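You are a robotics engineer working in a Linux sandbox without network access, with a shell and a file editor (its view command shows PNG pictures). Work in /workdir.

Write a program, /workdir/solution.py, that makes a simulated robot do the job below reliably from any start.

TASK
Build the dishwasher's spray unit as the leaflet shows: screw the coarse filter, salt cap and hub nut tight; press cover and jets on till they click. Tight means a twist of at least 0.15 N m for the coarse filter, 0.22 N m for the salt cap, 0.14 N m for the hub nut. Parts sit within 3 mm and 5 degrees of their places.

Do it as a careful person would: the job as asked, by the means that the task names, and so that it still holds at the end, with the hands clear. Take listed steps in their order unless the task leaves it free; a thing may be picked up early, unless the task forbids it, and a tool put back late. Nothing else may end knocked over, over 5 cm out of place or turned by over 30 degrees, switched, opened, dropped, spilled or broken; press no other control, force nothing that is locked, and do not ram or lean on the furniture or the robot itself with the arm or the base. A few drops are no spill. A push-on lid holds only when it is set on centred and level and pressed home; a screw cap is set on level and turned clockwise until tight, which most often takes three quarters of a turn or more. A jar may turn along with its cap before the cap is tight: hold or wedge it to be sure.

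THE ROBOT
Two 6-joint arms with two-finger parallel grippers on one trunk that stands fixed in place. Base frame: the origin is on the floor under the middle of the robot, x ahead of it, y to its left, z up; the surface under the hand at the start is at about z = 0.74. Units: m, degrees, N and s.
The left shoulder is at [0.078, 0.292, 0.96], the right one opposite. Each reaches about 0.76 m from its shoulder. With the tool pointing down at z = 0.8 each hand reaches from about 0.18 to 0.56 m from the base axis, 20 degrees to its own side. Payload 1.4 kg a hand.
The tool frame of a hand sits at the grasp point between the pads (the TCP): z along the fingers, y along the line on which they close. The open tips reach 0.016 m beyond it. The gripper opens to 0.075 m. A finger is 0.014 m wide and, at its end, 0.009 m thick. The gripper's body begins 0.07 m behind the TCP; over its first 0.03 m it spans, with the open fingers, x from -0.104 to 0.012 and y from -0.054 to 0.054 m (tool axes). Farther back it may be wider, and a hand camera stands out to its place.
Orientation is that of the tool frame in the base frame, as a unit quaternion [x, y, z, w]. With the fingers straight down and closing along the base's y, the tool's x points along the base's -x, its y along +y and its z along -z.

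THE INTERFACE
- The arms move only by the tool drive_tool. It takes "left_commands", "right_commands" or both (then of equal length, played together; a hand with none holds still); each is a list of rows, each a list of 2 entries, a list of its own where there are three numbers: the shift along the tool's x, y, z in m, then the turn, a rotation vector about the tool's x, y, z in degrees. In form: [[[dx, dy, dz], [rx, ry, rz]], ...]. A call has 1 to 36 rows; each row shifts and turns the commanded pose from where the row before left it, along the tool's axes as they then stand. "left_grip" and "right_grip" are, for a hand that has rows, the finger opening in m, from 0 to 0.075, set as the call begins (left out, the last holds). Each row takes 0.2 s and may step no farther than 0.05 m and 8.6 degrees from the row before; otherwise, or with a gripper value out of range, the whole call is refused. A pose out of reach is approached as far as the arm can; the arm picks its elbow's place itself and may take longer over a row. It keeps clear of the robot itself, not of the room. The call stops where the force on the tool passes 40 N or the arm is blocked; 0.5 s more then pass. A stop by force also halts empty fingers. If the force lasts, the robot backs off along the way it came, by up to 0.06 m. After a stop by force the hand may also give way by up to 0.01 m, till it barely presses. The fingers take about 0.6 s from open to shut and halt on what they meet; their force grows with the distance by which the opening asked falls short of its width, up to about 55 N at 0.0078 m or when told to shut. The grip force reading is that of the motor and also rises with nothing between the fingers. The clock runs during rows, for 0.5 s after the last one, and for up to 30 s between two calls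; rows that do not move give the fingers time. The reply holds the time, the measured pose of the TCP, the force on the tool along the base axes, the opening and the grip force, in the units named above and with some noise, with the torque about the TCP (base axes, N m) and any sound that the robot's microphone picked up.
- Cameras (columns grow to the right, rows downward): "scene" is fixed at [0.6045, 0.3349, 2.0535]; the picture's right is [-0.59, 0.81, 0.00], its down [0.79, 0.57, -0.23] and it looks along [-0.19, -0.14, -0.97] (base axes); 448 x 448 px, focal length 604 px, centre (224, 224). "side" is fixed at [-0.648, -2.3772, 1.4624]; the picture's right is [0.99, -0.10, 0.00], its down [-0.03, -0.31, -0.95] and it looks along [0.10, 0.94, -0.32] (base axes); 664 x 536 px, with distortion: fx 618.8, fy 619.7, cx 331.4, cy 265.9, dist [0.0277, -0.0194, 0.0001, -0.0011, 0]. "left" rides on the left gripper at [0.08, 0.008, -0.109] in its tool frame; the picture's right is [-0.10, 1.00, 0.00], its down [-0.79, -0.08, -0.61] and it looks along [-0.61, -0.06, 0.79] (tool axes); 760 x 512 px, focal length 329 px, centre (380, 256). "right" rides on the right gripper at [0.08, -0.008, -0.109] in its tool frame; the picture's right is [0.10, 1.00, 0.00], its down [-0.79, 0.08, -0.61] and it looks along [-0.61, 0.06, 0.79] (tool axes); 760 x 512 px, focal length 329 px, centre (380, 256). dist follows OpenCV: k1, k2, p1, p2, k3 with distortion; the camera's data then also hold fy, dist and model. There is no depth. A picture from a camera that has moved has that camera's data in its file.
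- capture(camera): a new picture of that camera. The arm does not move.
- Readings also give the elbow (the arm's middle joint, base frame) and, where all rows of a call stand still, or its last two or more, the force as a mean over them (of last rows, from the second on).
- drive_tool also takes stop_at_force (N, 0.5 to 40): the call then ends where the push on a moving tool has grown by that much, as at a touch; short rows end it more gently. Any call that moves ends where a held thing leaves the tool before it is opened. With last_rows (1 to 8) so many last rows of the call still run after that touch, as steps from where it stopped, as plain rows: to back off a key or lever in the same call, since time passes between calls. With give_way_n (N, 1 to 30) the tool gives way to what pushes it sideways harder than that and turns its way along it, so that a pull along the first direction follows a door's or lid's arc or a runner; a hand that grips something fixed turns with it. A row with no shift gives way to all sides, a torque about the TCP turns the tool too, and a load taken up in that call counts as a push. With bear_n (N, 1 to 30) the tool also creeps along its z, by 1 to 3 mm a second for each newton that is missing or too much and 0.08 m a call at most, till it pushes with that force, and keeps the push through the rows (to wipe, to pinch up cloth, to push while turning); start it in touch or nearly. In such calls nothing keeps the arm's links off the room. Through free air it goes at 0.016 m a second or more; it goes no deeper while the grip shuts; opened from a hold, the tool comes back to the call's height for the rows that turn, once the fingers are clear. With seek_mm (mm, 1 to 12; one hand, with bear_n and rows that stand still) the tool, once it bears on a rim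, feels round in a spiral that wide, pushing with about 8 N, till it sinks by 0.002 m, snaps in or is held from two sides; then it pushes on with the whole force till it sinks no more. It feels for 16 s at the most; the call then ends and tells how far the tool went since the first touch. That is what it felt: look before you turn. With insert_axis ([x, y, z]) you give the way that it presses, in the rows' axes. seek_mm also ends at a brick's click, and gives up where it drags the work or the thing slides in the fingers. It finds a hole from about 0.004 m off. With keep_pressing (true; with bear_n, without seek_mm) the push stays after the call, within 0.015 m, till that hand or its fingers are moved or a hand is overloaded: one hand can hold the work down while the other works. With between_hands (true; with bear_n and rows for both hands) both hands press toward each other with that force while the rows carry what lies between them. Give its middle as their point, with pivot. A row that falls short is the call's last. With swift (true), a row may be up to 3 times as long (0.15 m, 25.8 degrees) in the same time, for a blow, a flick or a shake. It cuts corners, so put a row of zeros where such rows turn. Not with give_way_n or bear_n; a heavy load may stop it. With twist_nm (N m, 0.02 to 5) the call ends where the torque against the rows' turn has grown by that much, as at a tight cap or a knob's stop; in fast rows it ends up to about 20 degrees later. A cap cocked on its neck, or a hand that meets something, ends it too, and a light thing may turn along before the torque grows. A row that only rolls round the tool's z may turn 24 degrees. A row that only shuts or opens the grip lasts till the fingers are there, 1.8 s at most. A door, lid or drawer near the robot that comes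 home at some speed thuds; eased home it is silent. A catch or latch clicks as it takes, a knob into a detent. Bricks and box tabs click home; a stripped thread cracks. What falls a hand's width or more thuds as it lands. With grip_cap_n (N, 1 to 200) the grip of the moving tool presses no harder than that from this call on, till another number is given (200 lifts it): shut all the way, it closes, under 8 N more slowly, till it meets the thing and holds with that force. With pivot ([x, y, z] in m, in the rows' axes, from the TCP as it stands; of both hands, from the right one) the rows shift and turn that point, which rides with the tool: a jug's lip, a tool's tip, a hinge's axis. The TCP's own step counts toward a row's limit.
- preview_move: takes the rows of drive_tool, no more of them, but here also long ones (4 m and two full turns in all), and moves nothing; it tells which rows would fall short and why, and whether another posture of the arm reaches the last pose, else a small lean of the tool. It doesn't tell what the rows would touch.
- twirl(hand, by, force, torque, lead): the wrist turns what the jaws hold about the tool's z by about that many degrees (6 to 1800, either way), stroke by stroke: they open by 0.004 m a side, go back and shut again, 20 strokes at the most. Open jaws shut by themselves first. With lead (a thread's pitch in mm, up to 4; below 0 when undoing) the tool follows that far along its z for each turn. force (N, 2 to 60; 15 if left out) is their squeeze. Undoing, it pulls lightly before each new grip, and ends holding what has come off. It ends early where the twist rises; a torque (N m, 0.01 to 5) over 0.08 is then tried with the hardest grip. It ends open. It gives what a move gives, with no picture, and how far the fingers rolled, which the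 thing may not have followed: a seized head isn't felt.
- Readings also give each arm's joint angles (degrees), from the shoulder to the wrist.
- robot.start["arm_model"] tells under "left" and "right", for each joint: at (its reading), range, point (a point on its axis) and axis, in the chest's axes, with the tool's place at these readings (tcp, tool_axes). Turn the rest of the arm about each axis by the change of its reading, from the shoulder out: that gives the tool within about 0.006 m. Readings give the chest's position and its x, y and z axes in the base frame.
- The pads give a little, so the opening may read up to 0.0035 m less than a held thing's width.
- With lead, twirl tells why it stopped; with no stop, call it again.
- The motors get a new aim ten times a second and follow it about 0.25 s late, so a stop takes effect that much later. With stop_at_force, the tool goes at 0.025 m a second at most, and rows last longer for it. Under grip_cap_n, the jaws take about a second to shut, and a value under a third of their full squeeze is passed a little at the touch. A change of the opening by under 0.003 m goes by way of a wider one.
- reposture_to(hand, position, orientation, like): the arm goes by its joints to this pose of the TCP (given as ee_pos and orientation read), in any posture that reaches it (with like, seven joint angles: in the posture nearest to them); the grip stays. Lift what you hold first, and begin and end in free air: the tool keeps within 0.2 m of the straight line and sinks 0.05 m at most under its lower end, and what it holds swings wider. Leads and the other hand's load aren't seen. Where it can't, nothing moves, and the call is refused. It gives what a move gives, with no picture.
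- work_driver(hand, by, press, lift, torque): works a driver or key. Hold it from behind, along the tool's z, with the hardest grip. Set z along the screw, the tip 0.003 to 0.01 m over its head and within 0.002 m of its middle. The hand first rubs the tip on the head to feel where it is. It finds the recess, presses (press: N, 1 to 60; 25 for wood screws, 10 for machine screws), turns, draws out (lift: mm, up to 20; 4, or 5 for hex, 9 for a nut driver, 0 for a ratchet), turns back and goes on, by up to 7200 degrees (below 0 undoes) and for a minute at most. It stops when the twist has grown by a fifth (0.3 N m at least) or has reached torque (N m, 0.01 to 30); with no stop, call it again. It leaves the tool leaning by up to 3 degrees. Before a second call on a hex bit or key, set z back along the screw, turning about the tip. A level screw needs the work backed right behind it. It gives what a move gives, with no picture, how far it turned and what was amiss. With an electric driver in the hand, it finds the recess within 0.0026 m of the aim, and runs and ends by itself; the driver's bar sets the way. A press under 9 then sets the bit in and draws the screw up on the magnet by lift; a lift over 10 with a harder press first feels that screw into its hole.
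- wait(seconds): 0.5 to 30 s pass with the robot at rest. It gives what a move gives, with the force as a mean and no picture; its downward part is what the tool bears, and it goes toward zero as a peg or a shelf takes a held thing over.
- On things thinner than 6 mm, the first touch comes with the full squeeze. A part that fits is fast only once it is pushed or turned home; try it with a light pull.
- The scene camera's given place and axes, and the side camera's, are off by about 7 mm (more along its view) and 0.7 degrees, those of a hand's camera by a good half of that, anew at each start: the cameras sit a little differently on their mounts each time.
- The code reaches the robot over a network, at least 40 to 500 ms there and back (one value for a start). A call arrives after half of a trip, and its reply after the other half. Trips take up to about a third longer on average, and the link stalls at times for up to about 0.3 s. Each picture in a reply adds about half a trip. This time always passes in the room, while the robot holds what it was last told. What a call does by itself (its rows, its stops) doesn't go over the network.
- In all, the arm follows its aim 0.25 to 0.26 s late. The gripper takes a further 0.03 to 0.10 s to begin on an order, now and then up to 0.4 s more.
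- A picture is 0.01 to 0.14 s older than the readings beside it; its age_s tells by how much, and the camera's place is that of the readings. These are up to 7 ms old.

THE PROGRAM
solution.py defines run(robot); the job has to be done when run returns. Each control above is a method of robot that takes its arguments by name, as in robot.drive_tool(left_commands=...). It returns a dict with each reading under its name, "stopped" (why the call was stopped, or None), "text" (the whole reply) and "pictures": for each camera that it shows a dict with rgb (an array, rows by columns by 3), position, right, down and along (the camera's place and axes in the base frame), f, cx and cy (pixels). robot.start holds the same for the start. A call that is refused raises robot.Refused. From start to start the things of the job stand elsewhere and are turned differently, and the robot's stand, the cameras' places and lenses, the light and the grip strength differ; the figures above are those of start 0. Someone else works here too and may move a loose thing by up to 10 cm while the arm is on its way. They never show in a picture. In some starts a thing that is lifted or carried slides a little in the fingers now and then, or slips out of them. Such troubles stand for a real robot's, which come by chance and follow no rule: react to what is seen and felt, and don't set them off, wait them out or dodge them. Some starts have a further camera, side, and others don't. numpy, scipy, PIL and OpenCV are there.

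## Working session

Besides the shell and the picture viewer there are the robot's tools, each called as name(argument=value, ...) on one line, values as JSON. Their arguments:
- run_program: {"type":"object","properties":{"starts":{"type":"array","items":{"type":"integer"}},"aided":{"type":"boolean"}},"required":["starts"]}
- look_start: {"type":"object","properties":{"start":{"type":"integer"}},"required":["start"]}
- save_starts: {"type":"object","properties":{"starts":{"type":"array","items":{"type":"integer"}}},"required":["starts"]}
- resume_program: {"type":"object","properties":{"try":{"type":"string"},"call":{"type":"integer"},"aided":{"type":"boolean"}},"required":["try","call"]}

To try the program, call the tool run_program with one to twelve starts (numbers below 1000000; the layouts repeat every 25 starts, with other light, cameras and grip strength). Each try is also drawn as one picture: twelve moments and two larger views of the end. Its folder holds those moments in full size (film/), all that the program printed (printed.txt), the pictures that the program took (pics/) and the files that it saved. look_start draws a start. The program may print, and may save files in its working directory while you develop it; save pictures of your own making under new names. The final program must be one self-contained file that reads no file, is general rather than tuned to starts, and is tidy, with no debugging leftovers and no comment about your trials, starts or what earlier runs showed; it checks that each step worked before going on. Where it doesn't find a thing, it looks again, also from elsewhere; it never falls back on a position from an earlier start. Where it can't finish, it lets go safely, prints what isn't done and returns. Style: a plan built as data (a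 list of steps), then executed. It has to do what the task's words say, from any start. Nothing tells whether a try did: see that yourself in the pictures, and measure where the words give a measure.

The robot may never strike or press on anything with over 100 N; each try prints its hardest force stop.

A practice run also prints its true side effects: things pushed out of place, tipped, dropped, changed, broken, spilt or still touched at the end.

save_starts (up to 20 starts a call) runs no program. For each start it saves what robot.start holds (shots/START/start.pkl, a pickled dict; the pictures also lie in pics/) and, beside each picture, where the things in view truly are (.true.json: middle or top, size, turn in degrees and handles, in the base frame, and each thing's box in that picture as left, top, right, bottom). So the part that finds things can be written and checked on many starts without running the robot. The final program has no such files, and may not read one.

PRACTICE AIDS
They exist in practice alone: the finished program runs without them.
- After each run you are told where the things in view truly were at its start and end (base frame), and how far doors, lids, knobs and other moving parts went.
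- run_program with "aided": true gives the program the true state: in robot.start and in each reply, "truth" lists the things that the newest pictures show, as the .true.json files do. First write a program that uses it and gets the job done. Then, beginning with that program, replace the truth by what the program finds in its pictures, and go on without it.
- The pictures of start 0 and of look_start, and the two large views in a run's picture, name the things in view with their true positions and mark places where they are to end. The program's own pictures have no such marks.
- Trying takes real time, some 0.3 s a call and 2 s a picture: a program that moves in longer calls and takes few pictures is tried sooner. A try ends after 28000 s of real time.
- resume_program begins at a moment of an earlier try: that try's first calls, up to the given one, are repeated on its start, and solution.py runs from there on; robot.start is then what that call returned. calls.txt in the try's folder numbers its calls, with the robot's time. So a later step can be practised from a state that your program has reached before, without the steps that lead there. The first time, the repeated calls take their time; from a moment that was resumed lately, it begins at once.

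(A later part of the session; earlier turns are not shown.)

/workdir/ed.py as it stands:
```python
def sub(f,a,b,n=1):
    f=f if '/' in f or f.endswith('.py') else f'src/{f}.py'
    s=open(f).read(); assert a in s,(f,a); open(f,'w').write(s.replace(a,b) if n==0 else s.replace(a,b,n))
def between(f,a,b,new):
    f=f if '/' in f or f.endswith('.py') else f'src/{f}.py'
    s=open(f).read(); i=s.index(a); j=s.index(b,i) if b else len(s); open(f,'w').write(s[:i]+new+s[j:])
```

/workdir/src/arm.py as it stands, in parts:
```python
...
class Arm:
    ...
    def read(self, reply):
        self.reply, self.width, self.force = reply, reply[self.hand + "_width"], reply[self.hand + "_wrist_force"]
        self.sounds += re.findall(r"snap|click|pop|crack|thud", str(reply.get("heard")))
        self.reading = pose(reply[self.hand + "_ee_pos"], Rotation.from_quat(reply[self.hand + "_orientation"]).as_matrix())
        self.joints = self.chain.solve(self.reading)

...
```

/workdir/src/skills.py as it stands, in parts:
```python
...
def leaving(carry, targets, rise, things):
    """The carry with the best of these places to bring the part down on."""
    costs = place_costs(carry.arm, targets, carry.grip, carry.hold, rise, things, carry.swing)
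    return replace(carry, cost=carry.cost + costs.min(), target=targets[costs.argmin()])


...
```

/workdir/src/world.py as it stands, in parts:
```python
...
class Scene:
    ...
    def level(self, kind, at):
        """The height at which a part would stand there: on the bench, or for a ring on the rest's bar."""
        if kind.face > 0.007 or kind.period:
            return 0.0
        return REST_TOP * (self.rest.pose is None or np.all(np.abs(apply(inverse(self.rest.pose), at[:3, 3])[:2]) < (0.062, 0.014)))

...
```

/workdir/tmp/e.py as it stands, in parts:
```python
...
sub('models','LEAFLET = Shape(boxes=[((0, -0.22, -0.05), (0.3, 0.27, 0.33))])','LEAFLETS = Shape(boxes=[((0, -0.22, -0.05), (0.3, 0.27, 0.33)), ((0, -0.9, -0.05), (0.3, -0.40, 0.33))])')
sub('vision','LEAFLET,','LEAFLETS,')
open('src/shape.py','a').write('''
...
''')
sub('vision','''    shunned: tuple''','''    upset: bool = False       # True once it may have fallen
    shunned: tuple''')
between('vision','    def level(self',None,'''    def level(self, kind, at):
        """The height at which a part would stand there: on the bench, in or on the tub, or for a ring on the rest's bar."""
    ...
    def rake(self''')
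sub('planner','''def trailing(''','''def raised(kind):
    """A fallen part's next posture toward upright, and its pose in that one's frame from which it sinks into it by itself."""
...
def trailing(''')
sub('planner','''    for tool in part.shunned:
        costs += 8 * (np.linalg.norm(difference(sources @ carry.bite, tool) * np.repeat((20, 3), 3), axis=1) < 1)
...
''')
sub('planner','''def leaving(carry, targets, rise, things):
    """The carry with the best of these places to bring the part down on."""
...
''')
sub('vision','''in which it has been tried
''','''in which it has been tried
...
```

```bash
cd /workdir; cat src/skills.py; cat src/main.py src/devhooks.py
```

```text
# ---------------------------------------------------------------- choosing how to carry a part

@dataclass
class Carry:
    """One arm takes a part from where it lies (turned as in source) to a target, holding it so."""
    cost: float
    arm: Arm
    grip: Grip
    hold: np.ndarray
    bite: np.ndarray = None   # how the fingers first meet the part
    swing: float = 0          # by how much the hand can turn it at the target
    source: np.ndarray = None
    target: np.ndarray = None


NO_CARRY = Carry(NEVER, None, None, None)


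def holds(arms, grips, tilts, swings=(0,), stiffness=0.0):
    """All ways to hold a part, the plainest first."""
    found = [Carry(max(abs(tilt) / 5, stiffness * tilt ** 2) + grip.risk + (swings[0] - swing) / 40,
                   arm, grip, hold_for(grip, yaw, tilt), hold_for(grip, yaw, tilt, grip.roll), swing)
             for grip in grips for tilt in tilts for yaw in grip.yaws or (0,) for swing in swings for arm in arms]
    return sorted(found, key=lambda carry: carry.cost)


def taking(carry, part, things):
    """The carry with the best way to pick the part up from among the other things."""
    sources = part.pose[None] if carry.grip.yaws else part.pose @ YAWS
    costs = pick_costs(carry.arm, part.kind, sources, carry.grip, carry.bite, things + [(part.kind.shape, part.pose)])
    for tool in part.shunned:
        costs += 8 * (np.linalg.norm(difference(sources @ carry.bite, tool) * np.repeat((20, 3), 3), axis=1) < 1)
    return replace(carry, cost=carry.cost + costs.min(), source=sources[costs.argmin()])


def leaving(carry, targets, rise, things):
    """The carry with the best of these places to bring the part down on."""
    costs = place_costs(carry.arm, targets, carry.grip, carry.hold, rise, things, carry.swing)
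    return replace(carry, cost=carry.cost + costs.min(), target=targets[costs.argmin()])


def cheapest(carries, complete, count=1, most=NEVER):
    """The cheapest possible ones of some carries, given in the order of their own cost, once each is completed."""
    found = []
    for carry in carries:
        if carry.cost > (found[count - 1].cost if len(found) >= count else most):
            break
        found = sorted(found + [done for done in [complete(carry)] if done.cost < most], key=lambda done: done.cost)
    return found[:count]


def ease_of(arms, part, things):
    """The cost of the best way to pick a part up at all."""
    return (cheapest(holds(arms, part.kind.fetch_grips, TILTS), lambda carry: taking(carry, part, things)) or [NO_CARRY])[0].cost


def fetches_of(arms, part, things):
    """The best ways to pick a part up with each hand at each tilt, since a tilted hand reaches farther."""
    groups = [holds([arm], part.kind.fetch_grips, (tilt,)) for arm in arms for tilt in TILTS]
    found = [cheapest(group, lambda carry: taking(carry, part, things), 3 if part.kind.period else 1, 90) for group in groups]
    return sorted(sum(found, []), key=lambda carry: carry.cost)


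def relay(part, fetches, mounts, things, later):
    """The best of the fetches, with a free place on the bench from which one of the mounts can take the part among the later things."""
    nearest = BENCH_EDGE + min(part.kind.radius, 0.03) + 0.012
    spots = pose(np.stack(np.meshgrid(np.arange(nearest, 0.26, 0.02), np.arange(-0.36, 0.37, 0.02), 0), -1).reshape(-1, 3))
    places = spots[:, None] @ YAWS[::2 if part.kind.radius > 0.05 else 3]

    def clearance(places):
        turns = np.swapaxes(places, 0, 1)[:None if part.kind.radius > 0.05 else 1]
        return np.transpose([gaps(alike, part.kind.spheres, things, -1).min(1) for alike in turns])
    room = clearance(places)
    places, room = places[room.max(1) > 0.007], room[room.max(1) > 0.007]
    if not len(places):
        return NO_CARRY
    roofed = clearance(shifted(places, 0.07 * Z)) < 0.004
    crowding = 5 * (1 - room / 0.04) + 1500 * np.maximum(0.012 - room, 0) + 12 * roofed + NEVER * (room < 0.007)
    best = NO_CARRY
    varied = {(mount.arm, round(heading(mount.hold)) % 360, mount.hold[2, 2] > -0.9): mount for mount in reversed(mounts)}
    mounts = [(mount, strain(mount.arm, places @ mount.hold)) for mount in sorted(varied.values(), key=lambda mount: mount.cost)]
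    for fetch, (mount, strains) in product(fetches, mounts):
        def total(leave, take, crowding):
            leave, take = (costs.reshape(len(crowding), -1) for costs in (leave, take))
            return fetch.cost + mount.cost + crowding + leave + (take if mount.grip.yaws else take.min(1, keepdims=True))
        if fetch.cost + mount.cost > best.cost - 2:
            continue
        bounds = total(strain(fetch.arm, places @ fetch.hold), strains, crowding).min(1)
        for rows in np.array_split(np.argsort(bounds), len(bounds) // 8 + 1):
            if bounds[rows[0]] > best.cost - 4:
                break
            near = places[rows].reshape(-1, 4, 4)
            costs = total(place_costs(fetch.arm, near, fetch.grip, fetch.hold, 0.04, things),
                          pick_costs(mount.arm, part.kind, near, mount.grip, mount.hold, later), crowding[rows])
            if costs.min() < best.cost:
                best = replace(fetch, cost=costs.min(), target=near[costs.argmin()])
    return best


def choose(arms, part, mounts, things, fresh):
    """How to bring a part to one of the mounts, or else to a place from where that is easier. Also whether it is the former."""
    if not mounts:
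        raise Failure("no hand can reach its place")
    direct = (cheapest(mounts, lambda carry: taking(carry, part, things)) or [NO_CARRY])[0]
    if direct.cost < mounts[0].cost + 8:
        return direct, True
    fetches = fetches_of(arms, part, things)
    fetch = relay(part, fetches, mounts, things, things)
    if fresh and fetches and fetches[0].cost > 6 and min(direct.cost, fetch.cost) > mounts[0].cost + fetches[0].cost + 14:
        nearer = relay(part, fetches, holds(arms, part.kind.grips[:1], (0,)), things, things)
        fetch = nearer if nearer.cost + 10 < fetch.cost else fetch
    if min(direct.cost, fetch.cost) >= NEVER:
        raise Failure("no hand can bring it to its place")
    return (direct, True) if direct.cost < fetch.cost + 4 else (fetch, False)


def trailing(path, part):
    """Where a part stands after a cup has drawn it along these points."""
    return pose((path[-1] - (CUP_BORE - part.kind.radius) * unit(path[-1] - path[-2])) * (1, 1, 0))


def rakings(arms, cup, part, things, later):
    """The ways to set a cup over a part and draw it out to where a hand can take it. Their targets are the cup's whole path."""
    play = CUP_BORE - part.kind.radius
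    rim = np.c_[cup.kind.shape.edges[::3, :3] + SKIM * Z, np.zeros(len(cup.kind.shape.edges[::3]))]
    body = np.vstack([rim, (0, 0, 0.004, part.kind.radius)])
    ways = turned(YAWS[:, :3, :3], X)

    def room(points):
        clear = gaps(pose(points.reshape(-1, 3)), body, things, -1).min(1)
        return np.minimum(clear, points.reshape(-1, 3)[:, 0] - BENCH_EDGE - 0.012).reshape(points.shape[:-1])

    grid = np.stack(np.meshgrid(*[np.arange(-0.026, 0.0261, 0.001)] * 2, 0), -1).reshape(-1, 3)
    drops, starts = part.pose[:3, 3] + np.array([unit(grid) * np.minimum(np.linalg.norm(grid, axis=1), play - 0.0015)[:, None], grid])
    first = np.minimum(np.minimum(room(drops), room(starts)), 0.006) - 0.03 * np.linalg.norm(grid, axis=1)
    drops, starts, first = (values[np.argsort(-first)[:600:3]] for values in (drops, starts, first))
    bends = starts[:, None, None] + ways[::5, None] * np.arange(0.015, 0.26, 0.015)[:, None]
    least = np.minimum(np.minimum.accumulate(np.array([room(points) for points in bends]), 2), first[:, None, None])
    way, length = np.nonzero(least.max(0) > 0.001)
    start = least.argmax(0)[way, length]
    ends = bends[start, way, length][:, None, None] + ways[::5, None] * np.array([[0.025], [0.05]])
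    then = np.minimum(np.minimum.accumulate(room(ends), 2), least[start, way, length][:, None, None])
    bend, ends = np.nonzero(then > 0.001)[0], ends[then > 0.001]
    paths = np.stack([drops[start][bend], starts[start][bend], bends[start, way, length][bend], ends], 1)
    costs = 20 * np.linalg.norm(np.diff(paths, axis=1), axis=2).sum(1) - 600 * then[then > 0.001] - 100 * room(ends)
    tried = []
    for path in paths[np.argsort(costs)]:
        end = trailing(path, part)
        if len(tried) < 90 and all(np.linalg.norm(end[:3, 3] - other) > 0.015 for other in tried):
            tried.append(end[:3, 3])
            if cheapest(holds(arms, part.kind.grips, (0, -7, 14, -14, 21, 34)), lambda carry: taking(carry, Part(part.kind, end), later), most=10):
                stops = np.array([*path, path[0] + 0.11 * Z, path[0] + 0.05 * Z, *np.linspace(path[1], path[2], 4)[1:3]]) + SKIM * Z
                places = pose(stops, YAWS[::2, None, :3, :3])

                def along(carry):
                    costs = cost_of(carry.arm, places @ carry.hold, carry.grip.opening, things)
                    return replace(carry, cost=carry.cost + costs.min(), target=places[costs.argmin(), :4])
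                found = cheapest(holds(arms, cup.kind.grips, TILTS), along, 8, most=20)
                if found:
                    return found
    return []


# ---------------------------------------------------------------- gripping and setting down

SQUEEZE = 35   # N


class Hands(Workplace):
    """Gripping, carrying and setting down."""

    def hover(self, part, carry):
        """Brings the hand to just before a part, as wide open as there is room for."""
        tool = part.pose @ carry.bite @ pose(-HOVER * Z)
        roomy = gaps(tool[None], hand_spheres(OPEN), self.scene.things()).min() > 0.008
        self.travel(carry.arm, tool, OPEN if roomy else carry.grip.opening)

    def locate(self, part, carry):
        """Looks at a loose part and its neighbours from near by, and leaves the hand before it."""
        arm, view, before = carry.arm, None, part.pose
        if screened(part.pose @ carry.bite @ pose(-HOVER * Z) @ arm.mount(), part.kind, part.pose, self.scene.things(part)) > 0.25:
            view = self.facing(arm, part.pose[:3, 3], 0.13, range(0, 360, 15), part)
        self.hover(part, carry) if view is None else self.travel(arm, view)
        picture = self.picture(arm, self.look(arm))
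        part.pose = self.scene.recognise(picture, part, before, 0.25)[0]
        if part.pose is None or np.linalg.norm(part.pose[:3, 3] - before[:3, 3]) > 0.008:
            self.scene.update(picture)
            raise Failure("it is not where it was")
        note("located", part.kind.name, mm(part.pose, before))
        snap("at", picture, [(part.kind.shape, part.pose)], 1, (130, 30, 630, 380))
        if view is not None:
            self.hover(part, carry)

    def close_on(self, part, at, carry):
        """Goes down along the fingers and grips a part that stands there."""
        arm, grip, goal = carry.arm, carry.grip, at @ carry.bite
        above = (part.kind.face - grip.height + 0.006) / -goal[2, 2]
        for back, pace, force, tolerance in (0.05, 0.012, 20, 0.0015), (above, 0.012, 15, 0.001), (0, 0.005, 10, 0.0006):
            if not arm.approach(goal @ pose(-back * Z), pace, force, tolerance, grip.opening) and back < 0.05:
                note("blocked", back, mm(arm.tool, goal), mm(arm.tool), arm.force)
                raise Failure("the fingers met something beside it")
        note("down", mm(arm.tool, goal))
        arm.grip = grip
        arm.call([STILL], 0, grip_cap_n=SQUEEZE)
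        note("shut", arm.width, arm.reply[arm.hand + "_gripper_force"], mm(arm.tool, goal))
        if not arm.gripping:
            arm.call([STILL], grip.opening)
            raise Failure("the fingers did not close on it")
        off = apply(inverse(arm.tool), apply(at, (*grip.xy, grip.height)))[1]
        arm.part, arm.hold = part, carry.hold @ inverse(goal) @ arm.tool @ pose(off * Y)

    def pick(self, part, carry):
        arm, part.pose = carry.arm, carry.source
        note("=====", part.kind.name, "%.1f" % carry.cost, arm.hand, carry.grip, "tilt %.0f" % np.degrees(np.arccos(-carry.hold[2, 2])), carry.swing, mm(carry.source), np.round(carry.target[..., :3, 3] * 1000))
        part.shunned += (part.pose @ carry.bite,)
        self.locate(part, carry)
        self.close_on(part, part.pose, carry)
        part.pose, part.loose = None, False
        shift = sidestep(arm, hand_spheres(arm.width), self.load(arm), self.scene.things())
        if shift.any():
            arm.go(shifted(arm.tool, shift + 0.003 * Z), 0.006, stop_at_force=12)
        arm.go(shifted(arm.tool, 0.03 * Z), 0.008)
        note("lifted", arm.width, shift, said(arm.reply))
        self.check_grip(arm)

    def check_grip(self, arm):
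        if not arm.gripping:
            raise Failure("it slipped from the fingers")

    def check_hold(self, arm):
        """Looks where the part sits in the fingers, also if it has slid. Returns the picture."""
        self.check_grip(arm)
        kind, picture = arm.part.kind, self.picture(arm, self.look(arm))
        near, far = (picture.fit(kind.shape, arm.held, reframed(spread(shift, turns), arm.tool[:3, :3]), reach=reach) for shift, turns, reach in (
            ((2, 0.6, 0.8), (0.5, 1, 1 * bool(kind.period)), 10), ((4, 1, 4), (1.5, 5, 3 * bool(kind.period)), 22)))
        fit = far if far.count > 1.15 * near.count + 2 else near
        note("in hand %.2f %d / %.2f %d" % (near.share, near.count, far.share, far.count), *(mm(inverse(arm.tool) @ f.pose, inverse(arm.hold)) for f in (near, far)))
        if fit.good(0.55):
            arm.hold = inverse(fit.pose) @ arm.tool
        snap("held", picture, [(kind.shape, arm.held)], 1, (130, 30, 630, 380))
        return picture

    def release(self, arm):
        """Opens the fingers and draws them back."""
        arm.relax()
        arm.call([STILL], arm.grip.opening)
        arm.part = None
        arm.go(arm.tool @ pose(-0.02 * Z), 0.008)
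        arm.go(shifted(arm.tool, 0.03 * Z), 0.015)

    def lay_aside(self, arm, target):
        part = arm.part
        self.travel(arm, shifted(target, 0.03 * Z) @ arm.hold)
        self.check_hold(arm)
        arm.go(shifted(target, 0.008 * Z) @ arm.hold, stop_at_force=12)
        arm.push(arm.held[2, 3], 6)
        note("aside", said(arm.reply), mm(arm.held, target))
        self.check_grip(arm)
        part.pose, part.loose = pose(arm.held[:3, 3] * (1, 1, 0), turn(Z, heading(arm.held))), True
        self.release(arm)

    def put_down(self, arm):
        """Lays the held part on any free place of the bench."""
        things = self.scene.things()
        for drop in 0, 0.003, 0.008:
            carry = Carry(0, arm, arm.grip, shifted(arm.hold, drop * Z))
            spot = relay(arm.part, [carry], [carry], things, things).target
            if spot is not None:
                return self.lay_aside(arm, spot)
        raise Failure("there is no free place for it")

    def fetch(self, part, uses):
        """Takes a part in hand for one of the carries that uses() lists, by way of other places on the bench if need be."""
        for moves in range(4):
            carry, direct = choose(self.arms, part, uses(), self.scene.things(part), not moves)
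            self.pick(part, carry)
            if direct:
                return carry
            self.lay_aside(carry.arm, carry.target)
        raise Failure("no hand can bring it to its place")

    def rake(self, cup, part, uses):
        """Sets the cup over a part that the fingers cannot get at, draws it out and puts the cup back."""
        carry = self.fetch(cup, uses)
        arm, path = carry.arm, carry.target[:, :3, 3]
        self.travel(arm, shifted(carry.target[0], 0.11 * Z) @ arm.hold)
        self.check_hold(arm)
        points = [path[0] + 0.06 * Z, path[0] + 0.015 * Z, path[0], *np.linspace(path[1], path[2], int(np.linalg.norm(path[2] - path[1]) / 0.03) + 2), path[3]]
        for point in points:
            goal = pose(point, carry.target[0, :3, :3]) @ arm.hold
            there = arm.approach(goal, 0.005, 10, 0.001)
            note("rake", there, np.round(point * 1000), mm(arm.tool, goal), arm.force)
            self.check_grip(arm)
            if not there:
                raise Failure("the cup is held up")
        part.pose = trailing(path, part)
        arm.go(shifted(arm.tool, -0.004 * unit(path[3] - path[2])))
        arm.go(shifted(arm.tool, 0.03 * Z), 0.006)
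        self.put_down(arm)


def run(robot):
    job, open_steps = Job(robot), list(PLAN)
    try:
        while open_steps:
            job.do(open_steps[0])
            del open_steps[0]
        print("The spray unit is built.")
    except Failure as failure:
        print(failure, "Not done:", ", ".join(str(step) for step in open_steps if step.needed))
    job.withdraw()


# ---------------------------------------------------------------- development only
import os, pickle, time
np.set_printoptions(precision=2, suppress=True, linewidth=200)
_dev = {"calls": 0, "out": None, "t": 0}
def note(*a):
    if _dev["out"] is None: _dev["out"] = open("notes.txt", "w")
    _dev["out"].write(f"[{_dev['calls']} {_dev['t']:.0f}s] " + " ".join(map(str, a)) + "\n"); _dev["out"].flush()
def mm(T, B=None):
    return np.round(difference(T, pose() if B is None else B) * ([1000] * 3 + [57.3] * 3), 1)
class Counting:
    def __init__(self, robot, start): self._r, self.start, self.Refused = robot, start, robot.Refused
    def __getattr__(self, name):
        def call(**k):
            _dev["calls"] += 1
            r = getattr(self._r, name)(**k); _dev["t"] = r.get("time_s", _dev["t"]); _dev["last"] = r
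            if r.get("stopped") and "as much as" not in r["stopped"] and "amount asked" not in r["stopped"]: note("STOP", r["stopped"])
            return r
        return call
def checkpoint(w, tag):
    st = dict(start=w.robot.start, calls=_dev["calls"], tag=tag, place=w.calibration.place, parts=[{k: v for k, v in vars(p).items() if k != "kind"} for p in w.scene.parts],
              arms=[dict(errors=a.errors, leaning=a.leaning, mount_offsets=a.mount_offsets, hold=a.hold, parked=a.parked, grip=vars(a.grip) if hasattr(a,"grip") else None) for a in w.arms],
              held=[w.scene.parts.index(a.part) if a.part else None for a in w.arms], sightings=[w.calibration.sightings[a] for a in w.arms])
    st["start"] = {k: ({n: {q: u for q, u in p.items() if q != "rgb"} for n, p in v.items()} if k == "pictures" else v) for k, v in st["start"].items()}
    pickle.dump(st, open(f"state_{_dev['calls']:04d}.pkl", "wb")); note("checkpoint", tag)
def begin(robot, cls):
    """-> workplace, tag of the checkpoint resumed from (None for a fresh start)"""
    if robot.start["time_s"] < 0.01: return cls(Counting(robot, robot.start)), None
    st = pickle.load(open(open("/workdir/tmp/resume.txt").read().strip(), "rb")); _dev["calls"] = st["calls"]
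    w = cls(Counting(robot, st["start"])); w.calibration.place = st["place"]; w.scene.fixed[3] = TRUNK, inverse(w.calibration.tub)
    for p, d in zip(w.scene.parts, st["parts"]): vars(p).update(d)
    for a, d, h, s in zip(w.arms, st["arms"], st["held"], st["sightings"]):
        vars(a).update(d); a.grip = d.get("grip") and Grip(**d["grip"]); a.calibrate(a.errors, w.calibration.tub); a.part = None if h is None else w.scene.parts[h]; w.calibration.sightings[a] = s
    r = w.robot.wait(seconds=0.5)
    for a in w.arms: a.read(r)
    return w, st["tag"]
def snap(name, picture, items, z=2, box=(180, 60, 580, 380)):
    im = cv2.resize(np.clip(picture.rgb[:, :, ::-1], 0, 255).astype('uint8'), None, fx=z, fy=z, interpolation=cv2.INTER_CUBIC)
    for k, (shape, at) in enumerate(items):
        for u in picture.edges(shape, at, [o for o in items if o[1] is not at])[2]: cv2.circle(im, np.int32(((u + .5) * z - .5) * 16), 12, [(0, 255, 0), (255, 0, 255), (0, 255, 255)][k % 3], -1, cv2.LINE_AA, 4)
    cv2.imwrite(f"v{_dev['calls']:04d}_{name}.jpg", im[box[1] * z:box[3] * z, box[0] * z:box[2] * z], [1, 90])
def said(r):
    return [l[:150] for l in r["text"].splitlines() if not l.startswith(("left", "right", "chest", "time_s", "head pan"))]
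_look = Workplace.look
def _logged(self, arm, *a, **k):
    shot = _look(self, arm, *a, **k)
    pickle.dump(dict(shot={n: v for n, v in shot.items() if n != "rgb"}, camera=arm.tool @ arm.mount(), mount=arm.mount(), width=arm.width, tub=self.calibration.tub, hand=arm.hand, errors=[a.errors for a in self.arms], placed=[(MOUNTS.index(s), self.scene.parts.index(p)) for s, p in self.placed.items() if p in self.scene.parts], sum=int(shot["rgb"].sum()),
                     poses=[p.pose for p in self.scene.parts], loose=[p.loose for p in self.scene.parts], held=self.scene.parts.index(arm.part) if arm.part else None, hold=arm.hold), open(f"look_{_dev['calls']:04d}.pkl", "wb"))
    return shot
Workplace.look = _logged
```

```bash
cd /workdir; cat src/mount.py
```

```text
# ---------------------------------------------------------------- the plan

@dataclass(frozen=True)
class Step:
    """A part goes on a base, at a point of it. The heights are those of the part's foot in the base's frame."""
    action: str          # lay, press or screw a part; else the name of a method of the job
    part: str = ""
    xy: tuple = (0, 0)
    clear: float = 0.0   # above this nothing is in its way
    entry: float = 0.0   # here it meets the close fit
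    seat: float = 0.0    # here it is home
    slack: float = 0.0   # it is surely in the fit when it is no higher than this over its seat
    yaws: tuple = ()
    torque: float = 0.0
    pitch: float = 0.0
    base: str = "tub"
    needed: bool = True  # False if the job can go on without it

    def __str__(self):
        return f"{self.action.replace('_', ' ')} {self.part or self.base}"


PLAN = [
    Step("look_over", base="the bench"),
    Step("lay", "drain valve", DRAIN, FLOOR, FLOOR, 0.041, 0.006),
    Step("press", "pump cover", DRAIN, 0.063, 0.063, 0.055, 0.006),
    Step("lay", "mesh plate", (0, 0.050), POST_TOP, SHOULDER, DECK, 0.0035, yaws=(-90,)),
    Step("make_room", base="on the bench", needed=False),
    Step("lay", "fine filter", SUMP, 0.079, 0.079, 0.020, 0.012),
    Step("screw", "coarse filter", SUMP, 0.086, 0.086, 0.0455, 0.007, torque=0.15, pitch=0.004),
    Step("lay", "salt seal", NECK, NECK_TOP, NECK_TOP, DECK, 0.012),
    Step("screw", "salt cap", NECK, NECK_TOP, NECK_TOP, 0.080, 0.011, torque=0.22, pitch=0.003),
    Step("lay", "bearing washer", (0, 0), POST_TOP, POST_TOP, SHOULDER, 0.010),
    Step("lay", "spray arm", (0, 0), POST_TOP, POST_TOP, 0.104, 0.008, yaws=(90, -90)),
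    Step("screw", "hub nut", (0, 0), POST_TOP, POST_TOP, 0.120, 0.013, torque=0.14, pitch=0.002),
    Step("align", base="spray arm"),
    *(Step("press", jet, (end * peg, 0), PEG_TOP, PEG_TOP, BLADE_TOP, 0.003, base="spray arm")
      for jet, peg, ends in zip(("orange jet", "white jet"), PEGS, ((1, -1), (-1, 1))) for end in ends),
    Step("align", base="spray arm"),
    Step("check", base="spray arm"),
    Step("align", base="spray arm")]   # putting a jet back turns the spray arm again
MOUNTS = [step for step in PLAN if step.part]


# ---------------------------------------------------------------- mounting

PATIENCE = 8   # mishaps in one step


class Job(Hands):
    """Carries out the steps of the plan."""

    def __init__(self, robot):
        super().__init__(robot)
        self.placed = {}   # the part that sits in each step's fit

    def base(self, step):
        """The shape and pose of what a step's part goes on."""
        if step.base == "tub":
            return TUB, pose()
        earlier = next(other for other in MOUNTS if other.part == step.base)
        return KINDS[step.base].shape, self.placed[earlier].pose if earlier in self.placed else self.seats(earlier)[0]

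    def seats(self, step):
        turns = pose(rotation=turn(Z, np.array(step.yaws, float))) if step.yaws else YAWS
        return self.base(step)[1] @ pose((*step.xy, step.seat)) @ turns

    def around(self, step, part):
        """The things that will stand around a part when its step has come."""
        earlier = [other for other in MOUNTS[:MOUNTS.index(step)] if other.part != step.part and other not in self.placed]
        gone = [other for before in earlier for other in self.scene.named(before.part)]
        return self.scene.things(part, *gone) + [(KINDS[other.part].shape, self.seats(other)[0]) for other in earlier]

    def mounts(self, step, part, seats=None, helper=NO_CARRY):
        """The ways in which a hand can hold a part to mount it, the best first; the helper is what the other hand does meanwhile."""
        seats, things = shifted(self.seats(step) if seats is None else seats, 0.003 * Z), self.around(step, part)
        things += [(HAND, helper.source @ helper.hold)] if helper.arm else []
        swings = (0,) if not step.pitch else (195,) if part.kind.period else (195, 150, 110, 70)
        carries = holds([arm for arm in self.arms if arm is not helper.arm], [grip for grip in part.kind.grips if grip.mounts],
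                        (0, 10, 20) if step.pitch else (0, 10, -10, 20, 34, 43), swings, 1 / 55)
        return cheapest(carries, lambda carry: leaving(carry, seats, step.clear - step.seat + 0.012, things), 40)

    def steadying(self, step, arm):
        """The best way for a hand to hold the spray arm at the end opposite a step's peg."""
        grips = [Grip(width, 0.003, ACROSS, (-np.sign(step.xy[0]) * x, 0), risk=risk, spare=0.018) for x, width, risk in ((0.13, 0.027, 0), (0.105, 0.0315, 2))]
        things = self.scene.things(self.scene.blade) + [(Shape(tubes=[(*self.seats(step)[0, :2, 3], 0, 0.09, 0.19, 0.5)]), pose())]
        return (cheapest(holds([arm], grips, TILTS), lambda carry: taking(carry, self.scene.blade, things)) or [NO_CARRY])[0]

    def pair(self, step, part):
        """The spray arm spins and rocks under a jet unless it is held. Turns it to where one hand can do that, and returns how."""
        now, least, best = heading(self.scene.blade.pose), NEVER, (0, NO_CARRY)
        for change, arm in product((0, 180, 90, -90, 45, -45, 135, -135), self.arms):
            if least > 14 * bool(change):
                self.spin(now + change)
                helper = self.steadying(step, arm)
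                cost = 8 * bool(change) + helper.cost + (self.mounts(step, part, helper=helper) or [NO_CARRY])[0].cost
                least, best = (cost, (change, helper)) if cost < least else (least, best)
        self.spin(now)
        note("pair", "%.1f" % least, best[0], best[1].arm and best[1].arm.hand)
        if best[0]:
            self.turn_blade(now + best[0], 360, 8)
        return best[1]

    def steady(self, step, arm):
        """Takes hold of the spray arm for a jet."""
        for _ in range(3):
            carry, before = self.steadying(step, arm), heading(self.scene.blade.pose)
            if carry.arm:
                self.hover(self.scene.blade, carry)
                seen = self.refit(self.picture(arm, self.look(arm)), step, self.obstacles(arm))
                if seen is not None and abs(wrap(heading(self.scene.blade.pose) - before)) < 6:
                    return self.close_on(self.scene.blade, seen, carry)
        raise Failure("the spray arm cannot be held")

    def spin(self, degrees):
        """Notes that the spray arm, with the jets on it, now points that way."""
        change = pose(rotation=turn(Z, degrees - heading(self.scene.blade.pose)))
        for step, part in self.placed.items():
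            if "spray arm" in (step.part, step.base):
                part.pose = change @ part.pose

    def look_over(self, _):
        self.survey(self.scene.parts, self.calibrate())

    def make_room(self, _):
        """Moves each part now that would be hard to take by the time of its step."""
        cup = self.scene.named(CUP)[0]
        self.survey([part for part in self.scene.parts if part.loose])
        for step in {step.part: step for step in MOUNTS if step not in self.placed}.values():
            for part in (part for part in self.scene.named(step.part) if part.pose is not None):
                later = self.around(step, part)
                then = ease_of(self.arms, part, later)
                now = ease_of(self.arms, part, self.scene.things(part)) if then > 12 else then

                def uses():
                    return rakings(self.arms, cup, part, self.scene.things(part, cup), self.around(step, part))
                if now > 22 and part.kind.radius < 0.02 and cup.pose is not None and uses():
                    self.rake(cup, part, uses)
                elif now < then - 4:
                    fetch = relay(part, fetches_of(self.arms, part, self.scene.things(part)), self.mounts(step, part), self.scene.things(part), later)
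                    if fetch.arm:
                        self.pick(part, fetch)
                        self.lay_aside(fetch.arm, fetch.target)

    def refit(self, picture, step, others):
        """The pose of a step's base as this picture shows it, or None. Keeps track of the spray arm, which spins freely."""
        shape, at = self.base(step)
        doubt, others = spread(1, (0.3, 0.3, 0.2 if shape is TUB else 2)), [thing for thing in others if thing[0] is not shape]
        fit = picture.fit(shape, at, doubt, others, reach=4)
        if shape is not TUB and not fit.good(0.75, 26):
            starts = at @ pose(rotation=turn(Z, np.arange(-90, 90, 1.5)))
            start = max(starts, key=lambda at: picture.sweep(shape, at, 3, others)[0] * min(len(picture.edges(shape, at, others)[0]), 80))
            fit = picture.fit(shape, start, doubt, others, reach=4)
        note("base %.2f %d" % (fit.share, fit.count), mm(fit.pose, at))
        if not fit.good(0.7, 40) and not fit.good(0.8, 26):
            return at if shape is TUB else None
        if shape is not TUB:
            self.spin(heading(fit.pose))
        return fit.pose

    def present(self, arm, step, spot, helper):
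        """Brings the held part to just over a spot of its base, by what the camera shows of both. Returns its seat."""
        for _ in range(3):
            over = shifted(self.base(step)[1] @ spot, (step.clear - step.seat + 0.012) * Z)
            self.travel(arm, over @ arm.hold)
            if helper and not helper.part:
                self.steady(step, helper)
            picture = self.check_hold(arm)
            base = self.refit(picture, step, self.obstacles(arm) + [(arm.part.kind.shape, arm.held)])
            if base is not None and np.linalg.norm((base @ spot - arm.held)[:2, 3]) < 0.012:
                break
        else:
            raise Failure("its place is not to be seen")
        snap("over", picture, [(arm.part.kind.shape, arm.held), (self.base(step)[0], base)], 1, (130, 30, 630, 380))
        seat = base @ spot
        for height, tolerance in (step.clear, 0.002), (step.entry, 0.0004):
            arm.approach(shifted(seat, (height - step.seat + 0.0025) * Z) @ arm.hold, 0.005, 8, tolerance)
        note("presented", mm(arm.held, seat))
        return seat

    def feel(self, arm, goal):
        """Bears lightly toward a pose a little way down, and circles till the hand sinks to it. Returns whether it has."""
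        arm.go(goal, 0.003)
        for radius in 0.001, 0.0015, 0.002, 0.003, None:
            short = arm.tool[2, 3] - goal[2, 3]
            note("felt", radius, mm(arm.tool, goal), arm.force)
            if short < 0.0025 or not radius:
                return short < 0.0025
            circle = turned(turn(Z, np.arange(0, 721, 45.0)), radius * X)
            arm.follow(arm.aim(shifted(goal, np.vstack([circle, 0 * X]) + short * Z)))

    def lower(self, arm, step, seat):
        """Lowers the held part into its fit. Returns whether it went in."""
        def gap():
            return arm.held[2, 3] - seat[2, 3]
        depth = step.entry - step.seat
        if depth > step.slack + 0.005 and not self.feel(arm, shifted(seat, (depth - 0.006) * Z) @ arm.hold):
            return False
        for force in 8, 12, 12, 12:
            before = gap()
            arm.push(max(before, 0), force)
            note("lowered", force, said(arm.reply), mm(arm.held, seat), arm.force)
            self.check_grip(arm)
            if gap() < (0.002 if step.action == "lay" else step.slack) or before - gap() < 0.001 and gap() < step.slack:
                return True
            if before - gap() < 0.001 and not self.feel(arm, shifted(seat, (gap() - 0.006) * Z) @ arm.hold):
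                break
        return gap() < step.slack

    def press(self, arm):
        """Presses the held part on till it clicks."""
        for force in 15, 20, 25, 30:
            if not clicked(arm.sounds):
                arm.push(0.004, force)
                note("pressed", force, said(arm.reply), arm.force)
        return clicked(arm.sounds)

    def stroke(self, arm, degrees, pace, bear=0.0, **options):
        """Turns the held part clockwise, with the command that much lower. Returns how far, and whether it was stopped."""
        before, angles = heading(arm.tool), np.linspace(0, degrees, int(abs(degrees) / pace) + 2)[1:]
        tools = pose(arm.held[:3, 3], turn(Z, -angles)) @ pose(-arm.held[:3, 3]) @ arm.tool
        stopped = arm.follow(arm.aim(shifted(tools, -np.minimum(0.002 * np.arange(1, len(angles) + 1), bear)[:, None] * Z)), **options)
        self.check_grip(arm)
        return (before - heading(arm.tool) + 20) % 360 - 20, bool(stopped)

    def regrip(self, arm, degrees, foot):
        """Lets go of a part on its thread and takes it again with the hand turned back."""
        arm.relax()
        held, lift = pose(foot, turn(Z, heading(arm.held))), 0.016 * bool(arm.part.kind.period) * Z
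        arm.call([STILL], arm.grip.opening)
        ways = shifted(held, lift) @ pose(rotation=turn(Z, degrees * eased(degrees, 8)[:, 0])) @ arm.hold
        arm.go(shifted(held, lift) @ arm.hold, 0.008)
        arm.follow(arm.aim(ways))
        if lift.any():
            arm.settle(ways[-1], 0.001, 4)
            arm.go(shifted(ways[-1], -lift), 0.005, stop_at_force=8)
        arm.settle(shifted(ways[-1], -lift), 0.001, 4)
        arm.call([STILL], 0)
        self.check_grip(arm)

    def screw(self, arm, step, seat, swing):
        """Runs the held part down its thread in long strokes, and goes on in small steps till the twist is well over the one asked."""
        period, rise = arm.part.kind.period, np.clip(arm.held[2, 3] - seat[2, 3], 0, step.slack)
        done, total, snug, twists = 0.0, 0.0, False, []
        arm.call([STILL], 0, grip_cap_n=200)
        for _ in range(150):
            if done > swing - 12:
                self.regrip(arm, period or done, seat[:3, 3] + max(0.001, rise - step.pitch * total / 360) * Z)
                done -= period or done
                note("regripped", arm.width, mm(arm.held, seat))
            if snug:
                went = self.stroke(arm, 2, 1.1)[0]
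                twists.append(arm.twist)
                snug = len(twists) < 4 or max(twists[-2:]) > 0.13
            else:
                went, snug = self.stroke(arm, swing - done, 6, 0.005, twist_nm=0.12)
                snug, twists = snug or arm.twist > 0.2, []
            done, total = done + went, total + went
            note("turned %.0f" % total, snug, mm(arm.held, seat)[:3], arm.force, arm.reply[arm.hand + "_moment"], arm.sounds)
            if len(twists) > 1 and min(twists[-2:]) > step.torque + 0.17:
                return
            if total > 360 * (step.slack / step.pitch + 1):
                break
        raise Failure("it does not get tight")

    def sighted(self, picture, step, part):
        """Where a picture shows a part that was put in its fit, or None."""
        seat = inverse(self.base(step)[1]) @ part.pose
        base = self.refit(picture, step, self.obstacles(self.busy))
        if base is None:
            return None
        doubt = spread((2, 2, 4 if step.pitch else 2), (1, 1, 3 * bool(part.kind.period)))
        fit = picture.fit(part.kind.shape, base @ seat, doubt, self.scene.things(part), reach=12 if step.pitch else 6)
        note("mounted %.2f %d" % (fit.share, fit.count), mm(fit.pose, base @ seat))
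        snap("done", picture, [(part.kind.shape, fit.pose), (self.base(step)[0], base)], 1, (130, 30, 630, 380))
        return self.base(step)[1] @ inverse(base) @ fit.pose if fit.good(0.45) else None

    def inspect(self, step):
        """Whether a step's part sits home, and where it is. If it shows from none of four sides, it is taken for lost."""
        part, last, all_round = self.placed[step], None, range(0, 360, 15)
        for arm, yaws, distance in (self.busy, (), 0), (self.busy, all_round, 0.13), (self.busy, range(-60, 61, 15), 0.1), (self.other(self.busy), all_round, 0.13):
            if yaws:
                view = self.facing(arm, part.pose[:3, 3], distance, yaws, part)
                if view is None:
                    continue
                self.travel(arm, view)
            found = self.sighted(self.picture(arm, self.look(arm)), step, part)
            if found is not None and found[2, 3] < part.pose[2, 3] + 0.004:
                return True, found
            last = last if found is None else found
        if last is None:
            part.pose, part.loose = None, True
            del self.placed[step]
            raise Failure("it has not stayed in its place")
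        return False, last

    def take(self, step):
        """Fetches a part for a step. Returns the carry, and the hand that is to help, if any."""
        parts = [part for part in self.scene.named(step.part) if part.loose]
        self.survey(parts)
        parts = [part for part in parts if part.pose is not None]
        if not parts:
            raise Missing("it is nowhere to be seen")
        part = min(parts, key=lambda part: np.linalg.norm(part.pose[:3, 3] - self.seats(step)[0, :3, 3]))
        helper = NO_CARRY if step.base == "tub" else self.pair(step, part)
        return self.fetch(part, lambda: self.mounts(step, part, helper=helper)), helper.arm

    def retake(self, step, found):
        """Grips a part again that was found partly in its fit. Returns the carry."""
        part = self.placed[step]
        seat, xy = part.pose, (part.pose if step.pitch else found)[:2, 3]
        carries = self.mounts(step, part, pose(seat[None, :3, 3], turn(Z, heading(found))) if part.kind.period else None)
        if not carries:
            raise Failure("no hand can take it again")
        part.pose = pose((*xy, found[2, 3]), carries[0].target[:3, :3])
        try:
            self.hover(part, carries[0])
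            self.close_on(part, part.pose, carries[0])
        finally:
            part.pose = seat
        return carries[0]

    def insert(self, step, carry, helper=None):
        """Lowers the held part into its fit, and presses it home if it is to click. Returns its seat."""
        arm, spot = carry.arm, inverse(self.base(step)[1]) @ shifted(carry.target, -0.003 * Z)
        for _ in range(4):
            depth = self.base(step)[1][2, 3] + step.clear - arm.held[2, 3]
            if depth > -0.01 and np.linalg.norm((self.base(step)[1] @ spot - arm.held)[:2, 3]) < 0.015:
                arm.go(shifted(arm.tool, (depth + 0.016) * Z), 0.005)
            seat = self.present(arm, step, spot, helper)
            arm.sounds.clear()
            if self.lower(arm, step, seat) and (step.action != "press" or self.press(arm)):
                self.placed[step], arm.part.pose = arm.part, pose(apply(self.base(step)[1], (*step.xy, step.seat)), turn(Z, heading(seat)))
                return seat
        raise Failure("it does not go home")

    def mount(self, step):
        """Puts a step's part in its place, or goes on with one that is partly there."""
        if step not in self.placed:
            carry, helper = self.take(step)
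            seat = self.insert(step, carry, helper)
        else:
            home, found = self.inspect(step)
            if home and not step.pitch:
                return
            carry, seat = self.retake(step, found), self.placed[step].pose
            if not step.pitch:
                self.placed.pop(step).pose = None
                self.insert(step, carry)
        try:
            if step.pitch:
                self.screw(carry.arm, step, seat, carry.swing)
        finally:
            if step.pitch:
                self.placed[step].pose[:3, :3] = turn(Z, heading(carry.arm.held))
            for arm in carry.arm, self.other(carry.arm):
                if arm.part:
                    self.release(arm)
        self.busy = carry.arm
        if not self.inspect(step)[0]:
            raise Failure("it does not sit home")

    def turn_blade(self, goal, period, tolerance):
        """Turns the spray arm on its post, by its hub, till it points that way."""
        blade = self.scene.blade
        for _ in range(8):
            before, things = heading(blade.pose), self.scene.things(blade)
            swing = np.clip(wrap(before - goal, period), -95, 95)
            carries = cheapest(holds(self.arms, blade.kind.grips[:1], (0, 10, 20), (swing,)), lambda carry: leaving(carry, blade.pose[None], 0.05, things))
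            if not carries:
                break
            arm = carries[0].arm
            self.hover(blade, carries[0])
            if self.refit(self.picture(arm, self.look(arm)), PLAN[-1], self.scene.things()) is None:
                continue
            error = wrap(heading(blade.pose) - goal, period)
            note("align", error)
            if abs(error) < tolerance:
                return
            if abs(wrap(heading(blade.pose) - before)) < 10:
                swing += wrap(heading(blade.pose) - before)
                self.close_on(blade, blade.pose, carries[0])
                self.stroke(arm, swing, 3)
                arm.settle(pose(blade.pose[:3, 3], turn(Z, heading(blade.pose) - swing)) @ arm.hold, 0.0005, 4)
                self.spin(heading(arm.held))
                self.release(arm)
        raise Failure("the spray arm cannot be turned")

    def align(self, _):
        self.turn_blade(90, 180, 1.5)

    def check(self, step):
        """Looks again at all that was put on a base, and puts back what has come off since."""
        for earlier in reversed(MOUNTS):
            if earlier.base == step.base:
                self.mount(earlier)

    def recover(self, arm):
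        """Frees a hand after a mishap."""
        arm.relax()
        part = arm.part
        if part in self.placed.values():
            self.release(arm)
        elif part and arm.gripping:
            arm.go(shifted(arm.tool, 0.06 * Z), 0.008, stop_at_force=15)
            self.put_down(arm)
        elif part:
            part.pose, part.loose, arm.part = None, True, None
        if arm.tool[2, 3] < 0.15:
            arm.go(arm.tool @ pose(-0.04 * Z), 0.01, stop_at_force=15)

    def do(self, step):
        """Carries out a step, and tries again after a mishap."""
        patience = PATIENCE
        while patience > 0:
            try:
                for arm in self.arms if patience < PATIENCE else ():
                    self.recover(arm)
                if patience == PATIENCE - 3:
                    self.look_afresh()
                return self.mount(step) if step.part else getattr(self, step.action)(step)
            except Exception as mishap:
                note("FAILURE", step, mishap, "" if isinstance(mishap, Failure) else __import__("traceback").format_exc())
                print(f"Mishap at '{step}': {mishap}.")
                patience -= 3 if isinstance(mishap, Missing) else 1
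        if step.needed:
            raise Failure(f"Gave up at '{step}'.")

    def withdraw(self):
        """Sets down whatever the hands still hold and takes them clear of the work."""
        for action, arm in product((self.recover, lambda arm: self.park(arm, -35)), self.arms):
            try:
                action(arm)
            except Exception as mishap:
                print(f"The {arm.hand} hand could not withdraw: {mishap}.")


def clicked(sounds):
    """Whether the last thing heard of a catch was that it took."""
    return [sound for sound in sounds if sound in ("snap", "click", "pop")][-1:] in (["snap"], ["click"])
```

```bash
cd /workdir; python3 - <<'E'
s=open('tmp/e.py').read()
s=s.replace("sub('vision','LEAFLET,'","sub('world','LEAFLET,'")
s=s.replace("sub('vision','''    shunned: tuple'''","sub('world','''    shunned: tuple'''")
s=s.replace("between('vision','    def level(self'","between('world','    def level(self'")
s=s.replace("sub('vision','''in which it has been tried","sub('world','''in which it has been tried")
s=s.replace("sub('planner','''def trailing(","sub('skills','''def trailing(")
s=s.replace("sub('planner','''    for tool in part.shunned","sub('skills','''    for tool in part.shunned")
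s=s.replace("sub('planner','''def leaving(","sub('skills','''def leaving(")
open('tmp/e.py','w').write(s)
E
grep -n "^def trailing\|^def leaving\|def rake\|def locate\|def make_room" src/*.py; python3 tmp/e.py; cat an63.py; python3 an63.py
```

```text
src/mount.py:127:    def make_room(self, _):
src/skills.py:38:def leaving(carry, targets, rise, things):
src/skills.py:119:def trailing(path, part):
src/skills.py:180:    def locate(self, part, carry):
src/skills.py:284:    def rake(self, cup, part, uses):
from dev import *
for n,ps in POSTURES.items():
    for k in ps[1:]: print(n,k.tipped,np.round(k.shape.bounds*1000,1).tolist(),round(k.face,4),round(k.radius,4),k.grips[0], mm(raised(k)[1]), len(k.spheres))
fine filter 90 [[-32.8, -28.2, -0.0], [32.8, 28.2, 56.4]] 0.0422 0.0433 Grip(width=0.056, height=np.float64(0.020166152319365346), yaws=(0, 180), xy=(0.025849999999999998, 0), mounts=True, risk=0, roll=0, spare=0.007) [ 27.    0.   31.5   0.  -73.7   0. ] 78
fine filter 180 [[-28.2, -28.2, 0.0], [28.2, 28.2, 65.7]] 0.0657 0.0282 Grip(width=0.056, height=np.float64(0.024849999999999997), yaws=(), xy=(0.0, 0), mounts=True, risk=0, roll=0, spare=0.007) [ 30.9   0.   26.5   0.  -70.3   0. ] 64
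coarse filter 82 [[-31.5, -28.1, 0.5], [31.5, 28.1, 55.7]] 0.042 0.0355 Grip(width=0.056, height=np.float64(0.020007236482002685), yaws=(0, 180), xy=(0.014012293172693226, 0), mounts=True, risk=0, roll=0, spare=0.007) [ 23.4   0.   21.8   0.  -63.9   0. ] 46
salt cap 90 [[-10.0, -26.0, -0.1], [10.0, 26.0, 51.9]] 0.0389 0.0271 Grip(width=0.052, height=np.float64(0.017949470588431046), yaws=(0, 180), xy=(0.003000000000000001, 0), mounts=True, risk=0, roll=0, spare=0.007) [ 24.4   0.    8.7   0.  -70.    0. ] 28
salt cap 180 [[-26.0, -26.0, 0.0], [26.0, 26.0, 20.0]] 0.02 0.026 Grip(width=0.052, height=np.float64(0.0020000000000000035), yaws=(), xy=(0.0, 0), mounts=True, risk=0, roll=0, spare=0.007) [  9.9   0.   25.3   0.  -81.6   0. ] 24
hub nut 90 [[-9.0, -16.5, -0.0], [9.0, 16.5, 33.0]] 0.0247 0.018 Grip(width=0.033, height=np.float64(0.008469810817664312), yaws=(0, 180), xy=(0.002, 0), mounts=True, risk=0, roll=0, spare=0.007) [ 15.5   0.    7.8   0.  -70.    0. ] 53
hub nut 180 [[-16.5, -16.5, 0.0], [16.5, 16.5, 18.0]] 0.018 0.0165 Grip(width=0.033, height=np.float64(0.0010000000000000026), yaws=(), xy=(0.0, 0), mounts=True, risk=0, roll=0, spare=0.007) [  8.8   0.   15.7   0.  -78.6   0. ] 46
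pump cover 90 [[-8.0, -16.0, -0.0], [8.0, 16.0, 32.0]] 0.024 0.0172 Grip(width=0.032, height=np.float64(0.007969596709988171), yaws=(0, 180), xy=(0.0010000000000000009, 0), mounts=True, risk=0, roll=0, spare=0.007) [ 15.   0.   7.   0. -70.   0.] 30
pump cover 180 [[-16.0, -16.0, -0.0], [16.0, 16.0, 16.0]] 0.016 0.016 Grip(width=0.032, height=0.001, yaws=(), xy=(0.0, 0), mounts=True, risk=0, roll=0, spare=0.007) [  7.9   0.   15.4   0.  -79.4   0. ] 25
drain valve 90 [[-11.0, -9.0, -0.0], [11.0, 9.0, 18.0]] 0.0135 0.013 Grip(width=0.018, height=0.001, yaws=(0, 180), xy=(0.004, 0), mounts=True, risk=0, roll=0, spare=0.007) [  8.6   0.   10.1   0.  -74.3   0. ] 40
drain valve 180 [[-9.0, -9.0, 0.0], [9.0, 9.0, 22.0]] 0.022 0.009 Grip(width=0.018, height=np.float64(0.002999999999999999), yaws=(), xy=(0.0, 0), mounts=True, risk=0, roll=0, spare=0.007) [ 10.3   0.    7.9   0.  -70.    0. ] 75
orange jet 90 [[-8.0, -8.0, -0.0], [8.0, 8.0, 16.0]] 0.012 0.0104 Grip(width=0.016, height=0.001, yaws=(0, 180), xy=(0.0010000000000000009, 0), mounts=True, risk=0, roll=0, spare=0.007) [  7.6   0.    7.1   0.  -72.    0. ] 40
orange jet 180 [[-8.0, -8.0, 0.0], [8.0, 8.0, 16.0]] 0.016 0.008 Grip(width=0.016, height=0.001, yaws=(), xy=(0.0, 0), mounts=True, risk=0, roll=0, spare=0.007) [  7.6   0.    7.1   0.  -72.    0. ] 50
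white jet 90 [[-6.5, -8.0, -0.0], [6.5, 8.0, 16.0]] 0.012 0.0097 Grip(width=0.016, height=0.001, yaws=(0, 180), xy=(-0.0005000000000000004, 0), mounts=True, risk=0, roll=0, spare=0.007) [  7.5   0.    5.7   0.  -70.    0. ] 46
white jet 180 [[-8.0, -8.0, 0.0], [8.0, 8.0, 13.0]] 0.013 0.008 Grip(width=0.016, height=0.001, yaws=(), xy=(0.0, 0), mounts=True, risk=0, roll=0, spare=0.007) [  6.3   0.    7.3   0.  -74.4   0. ] 50
```

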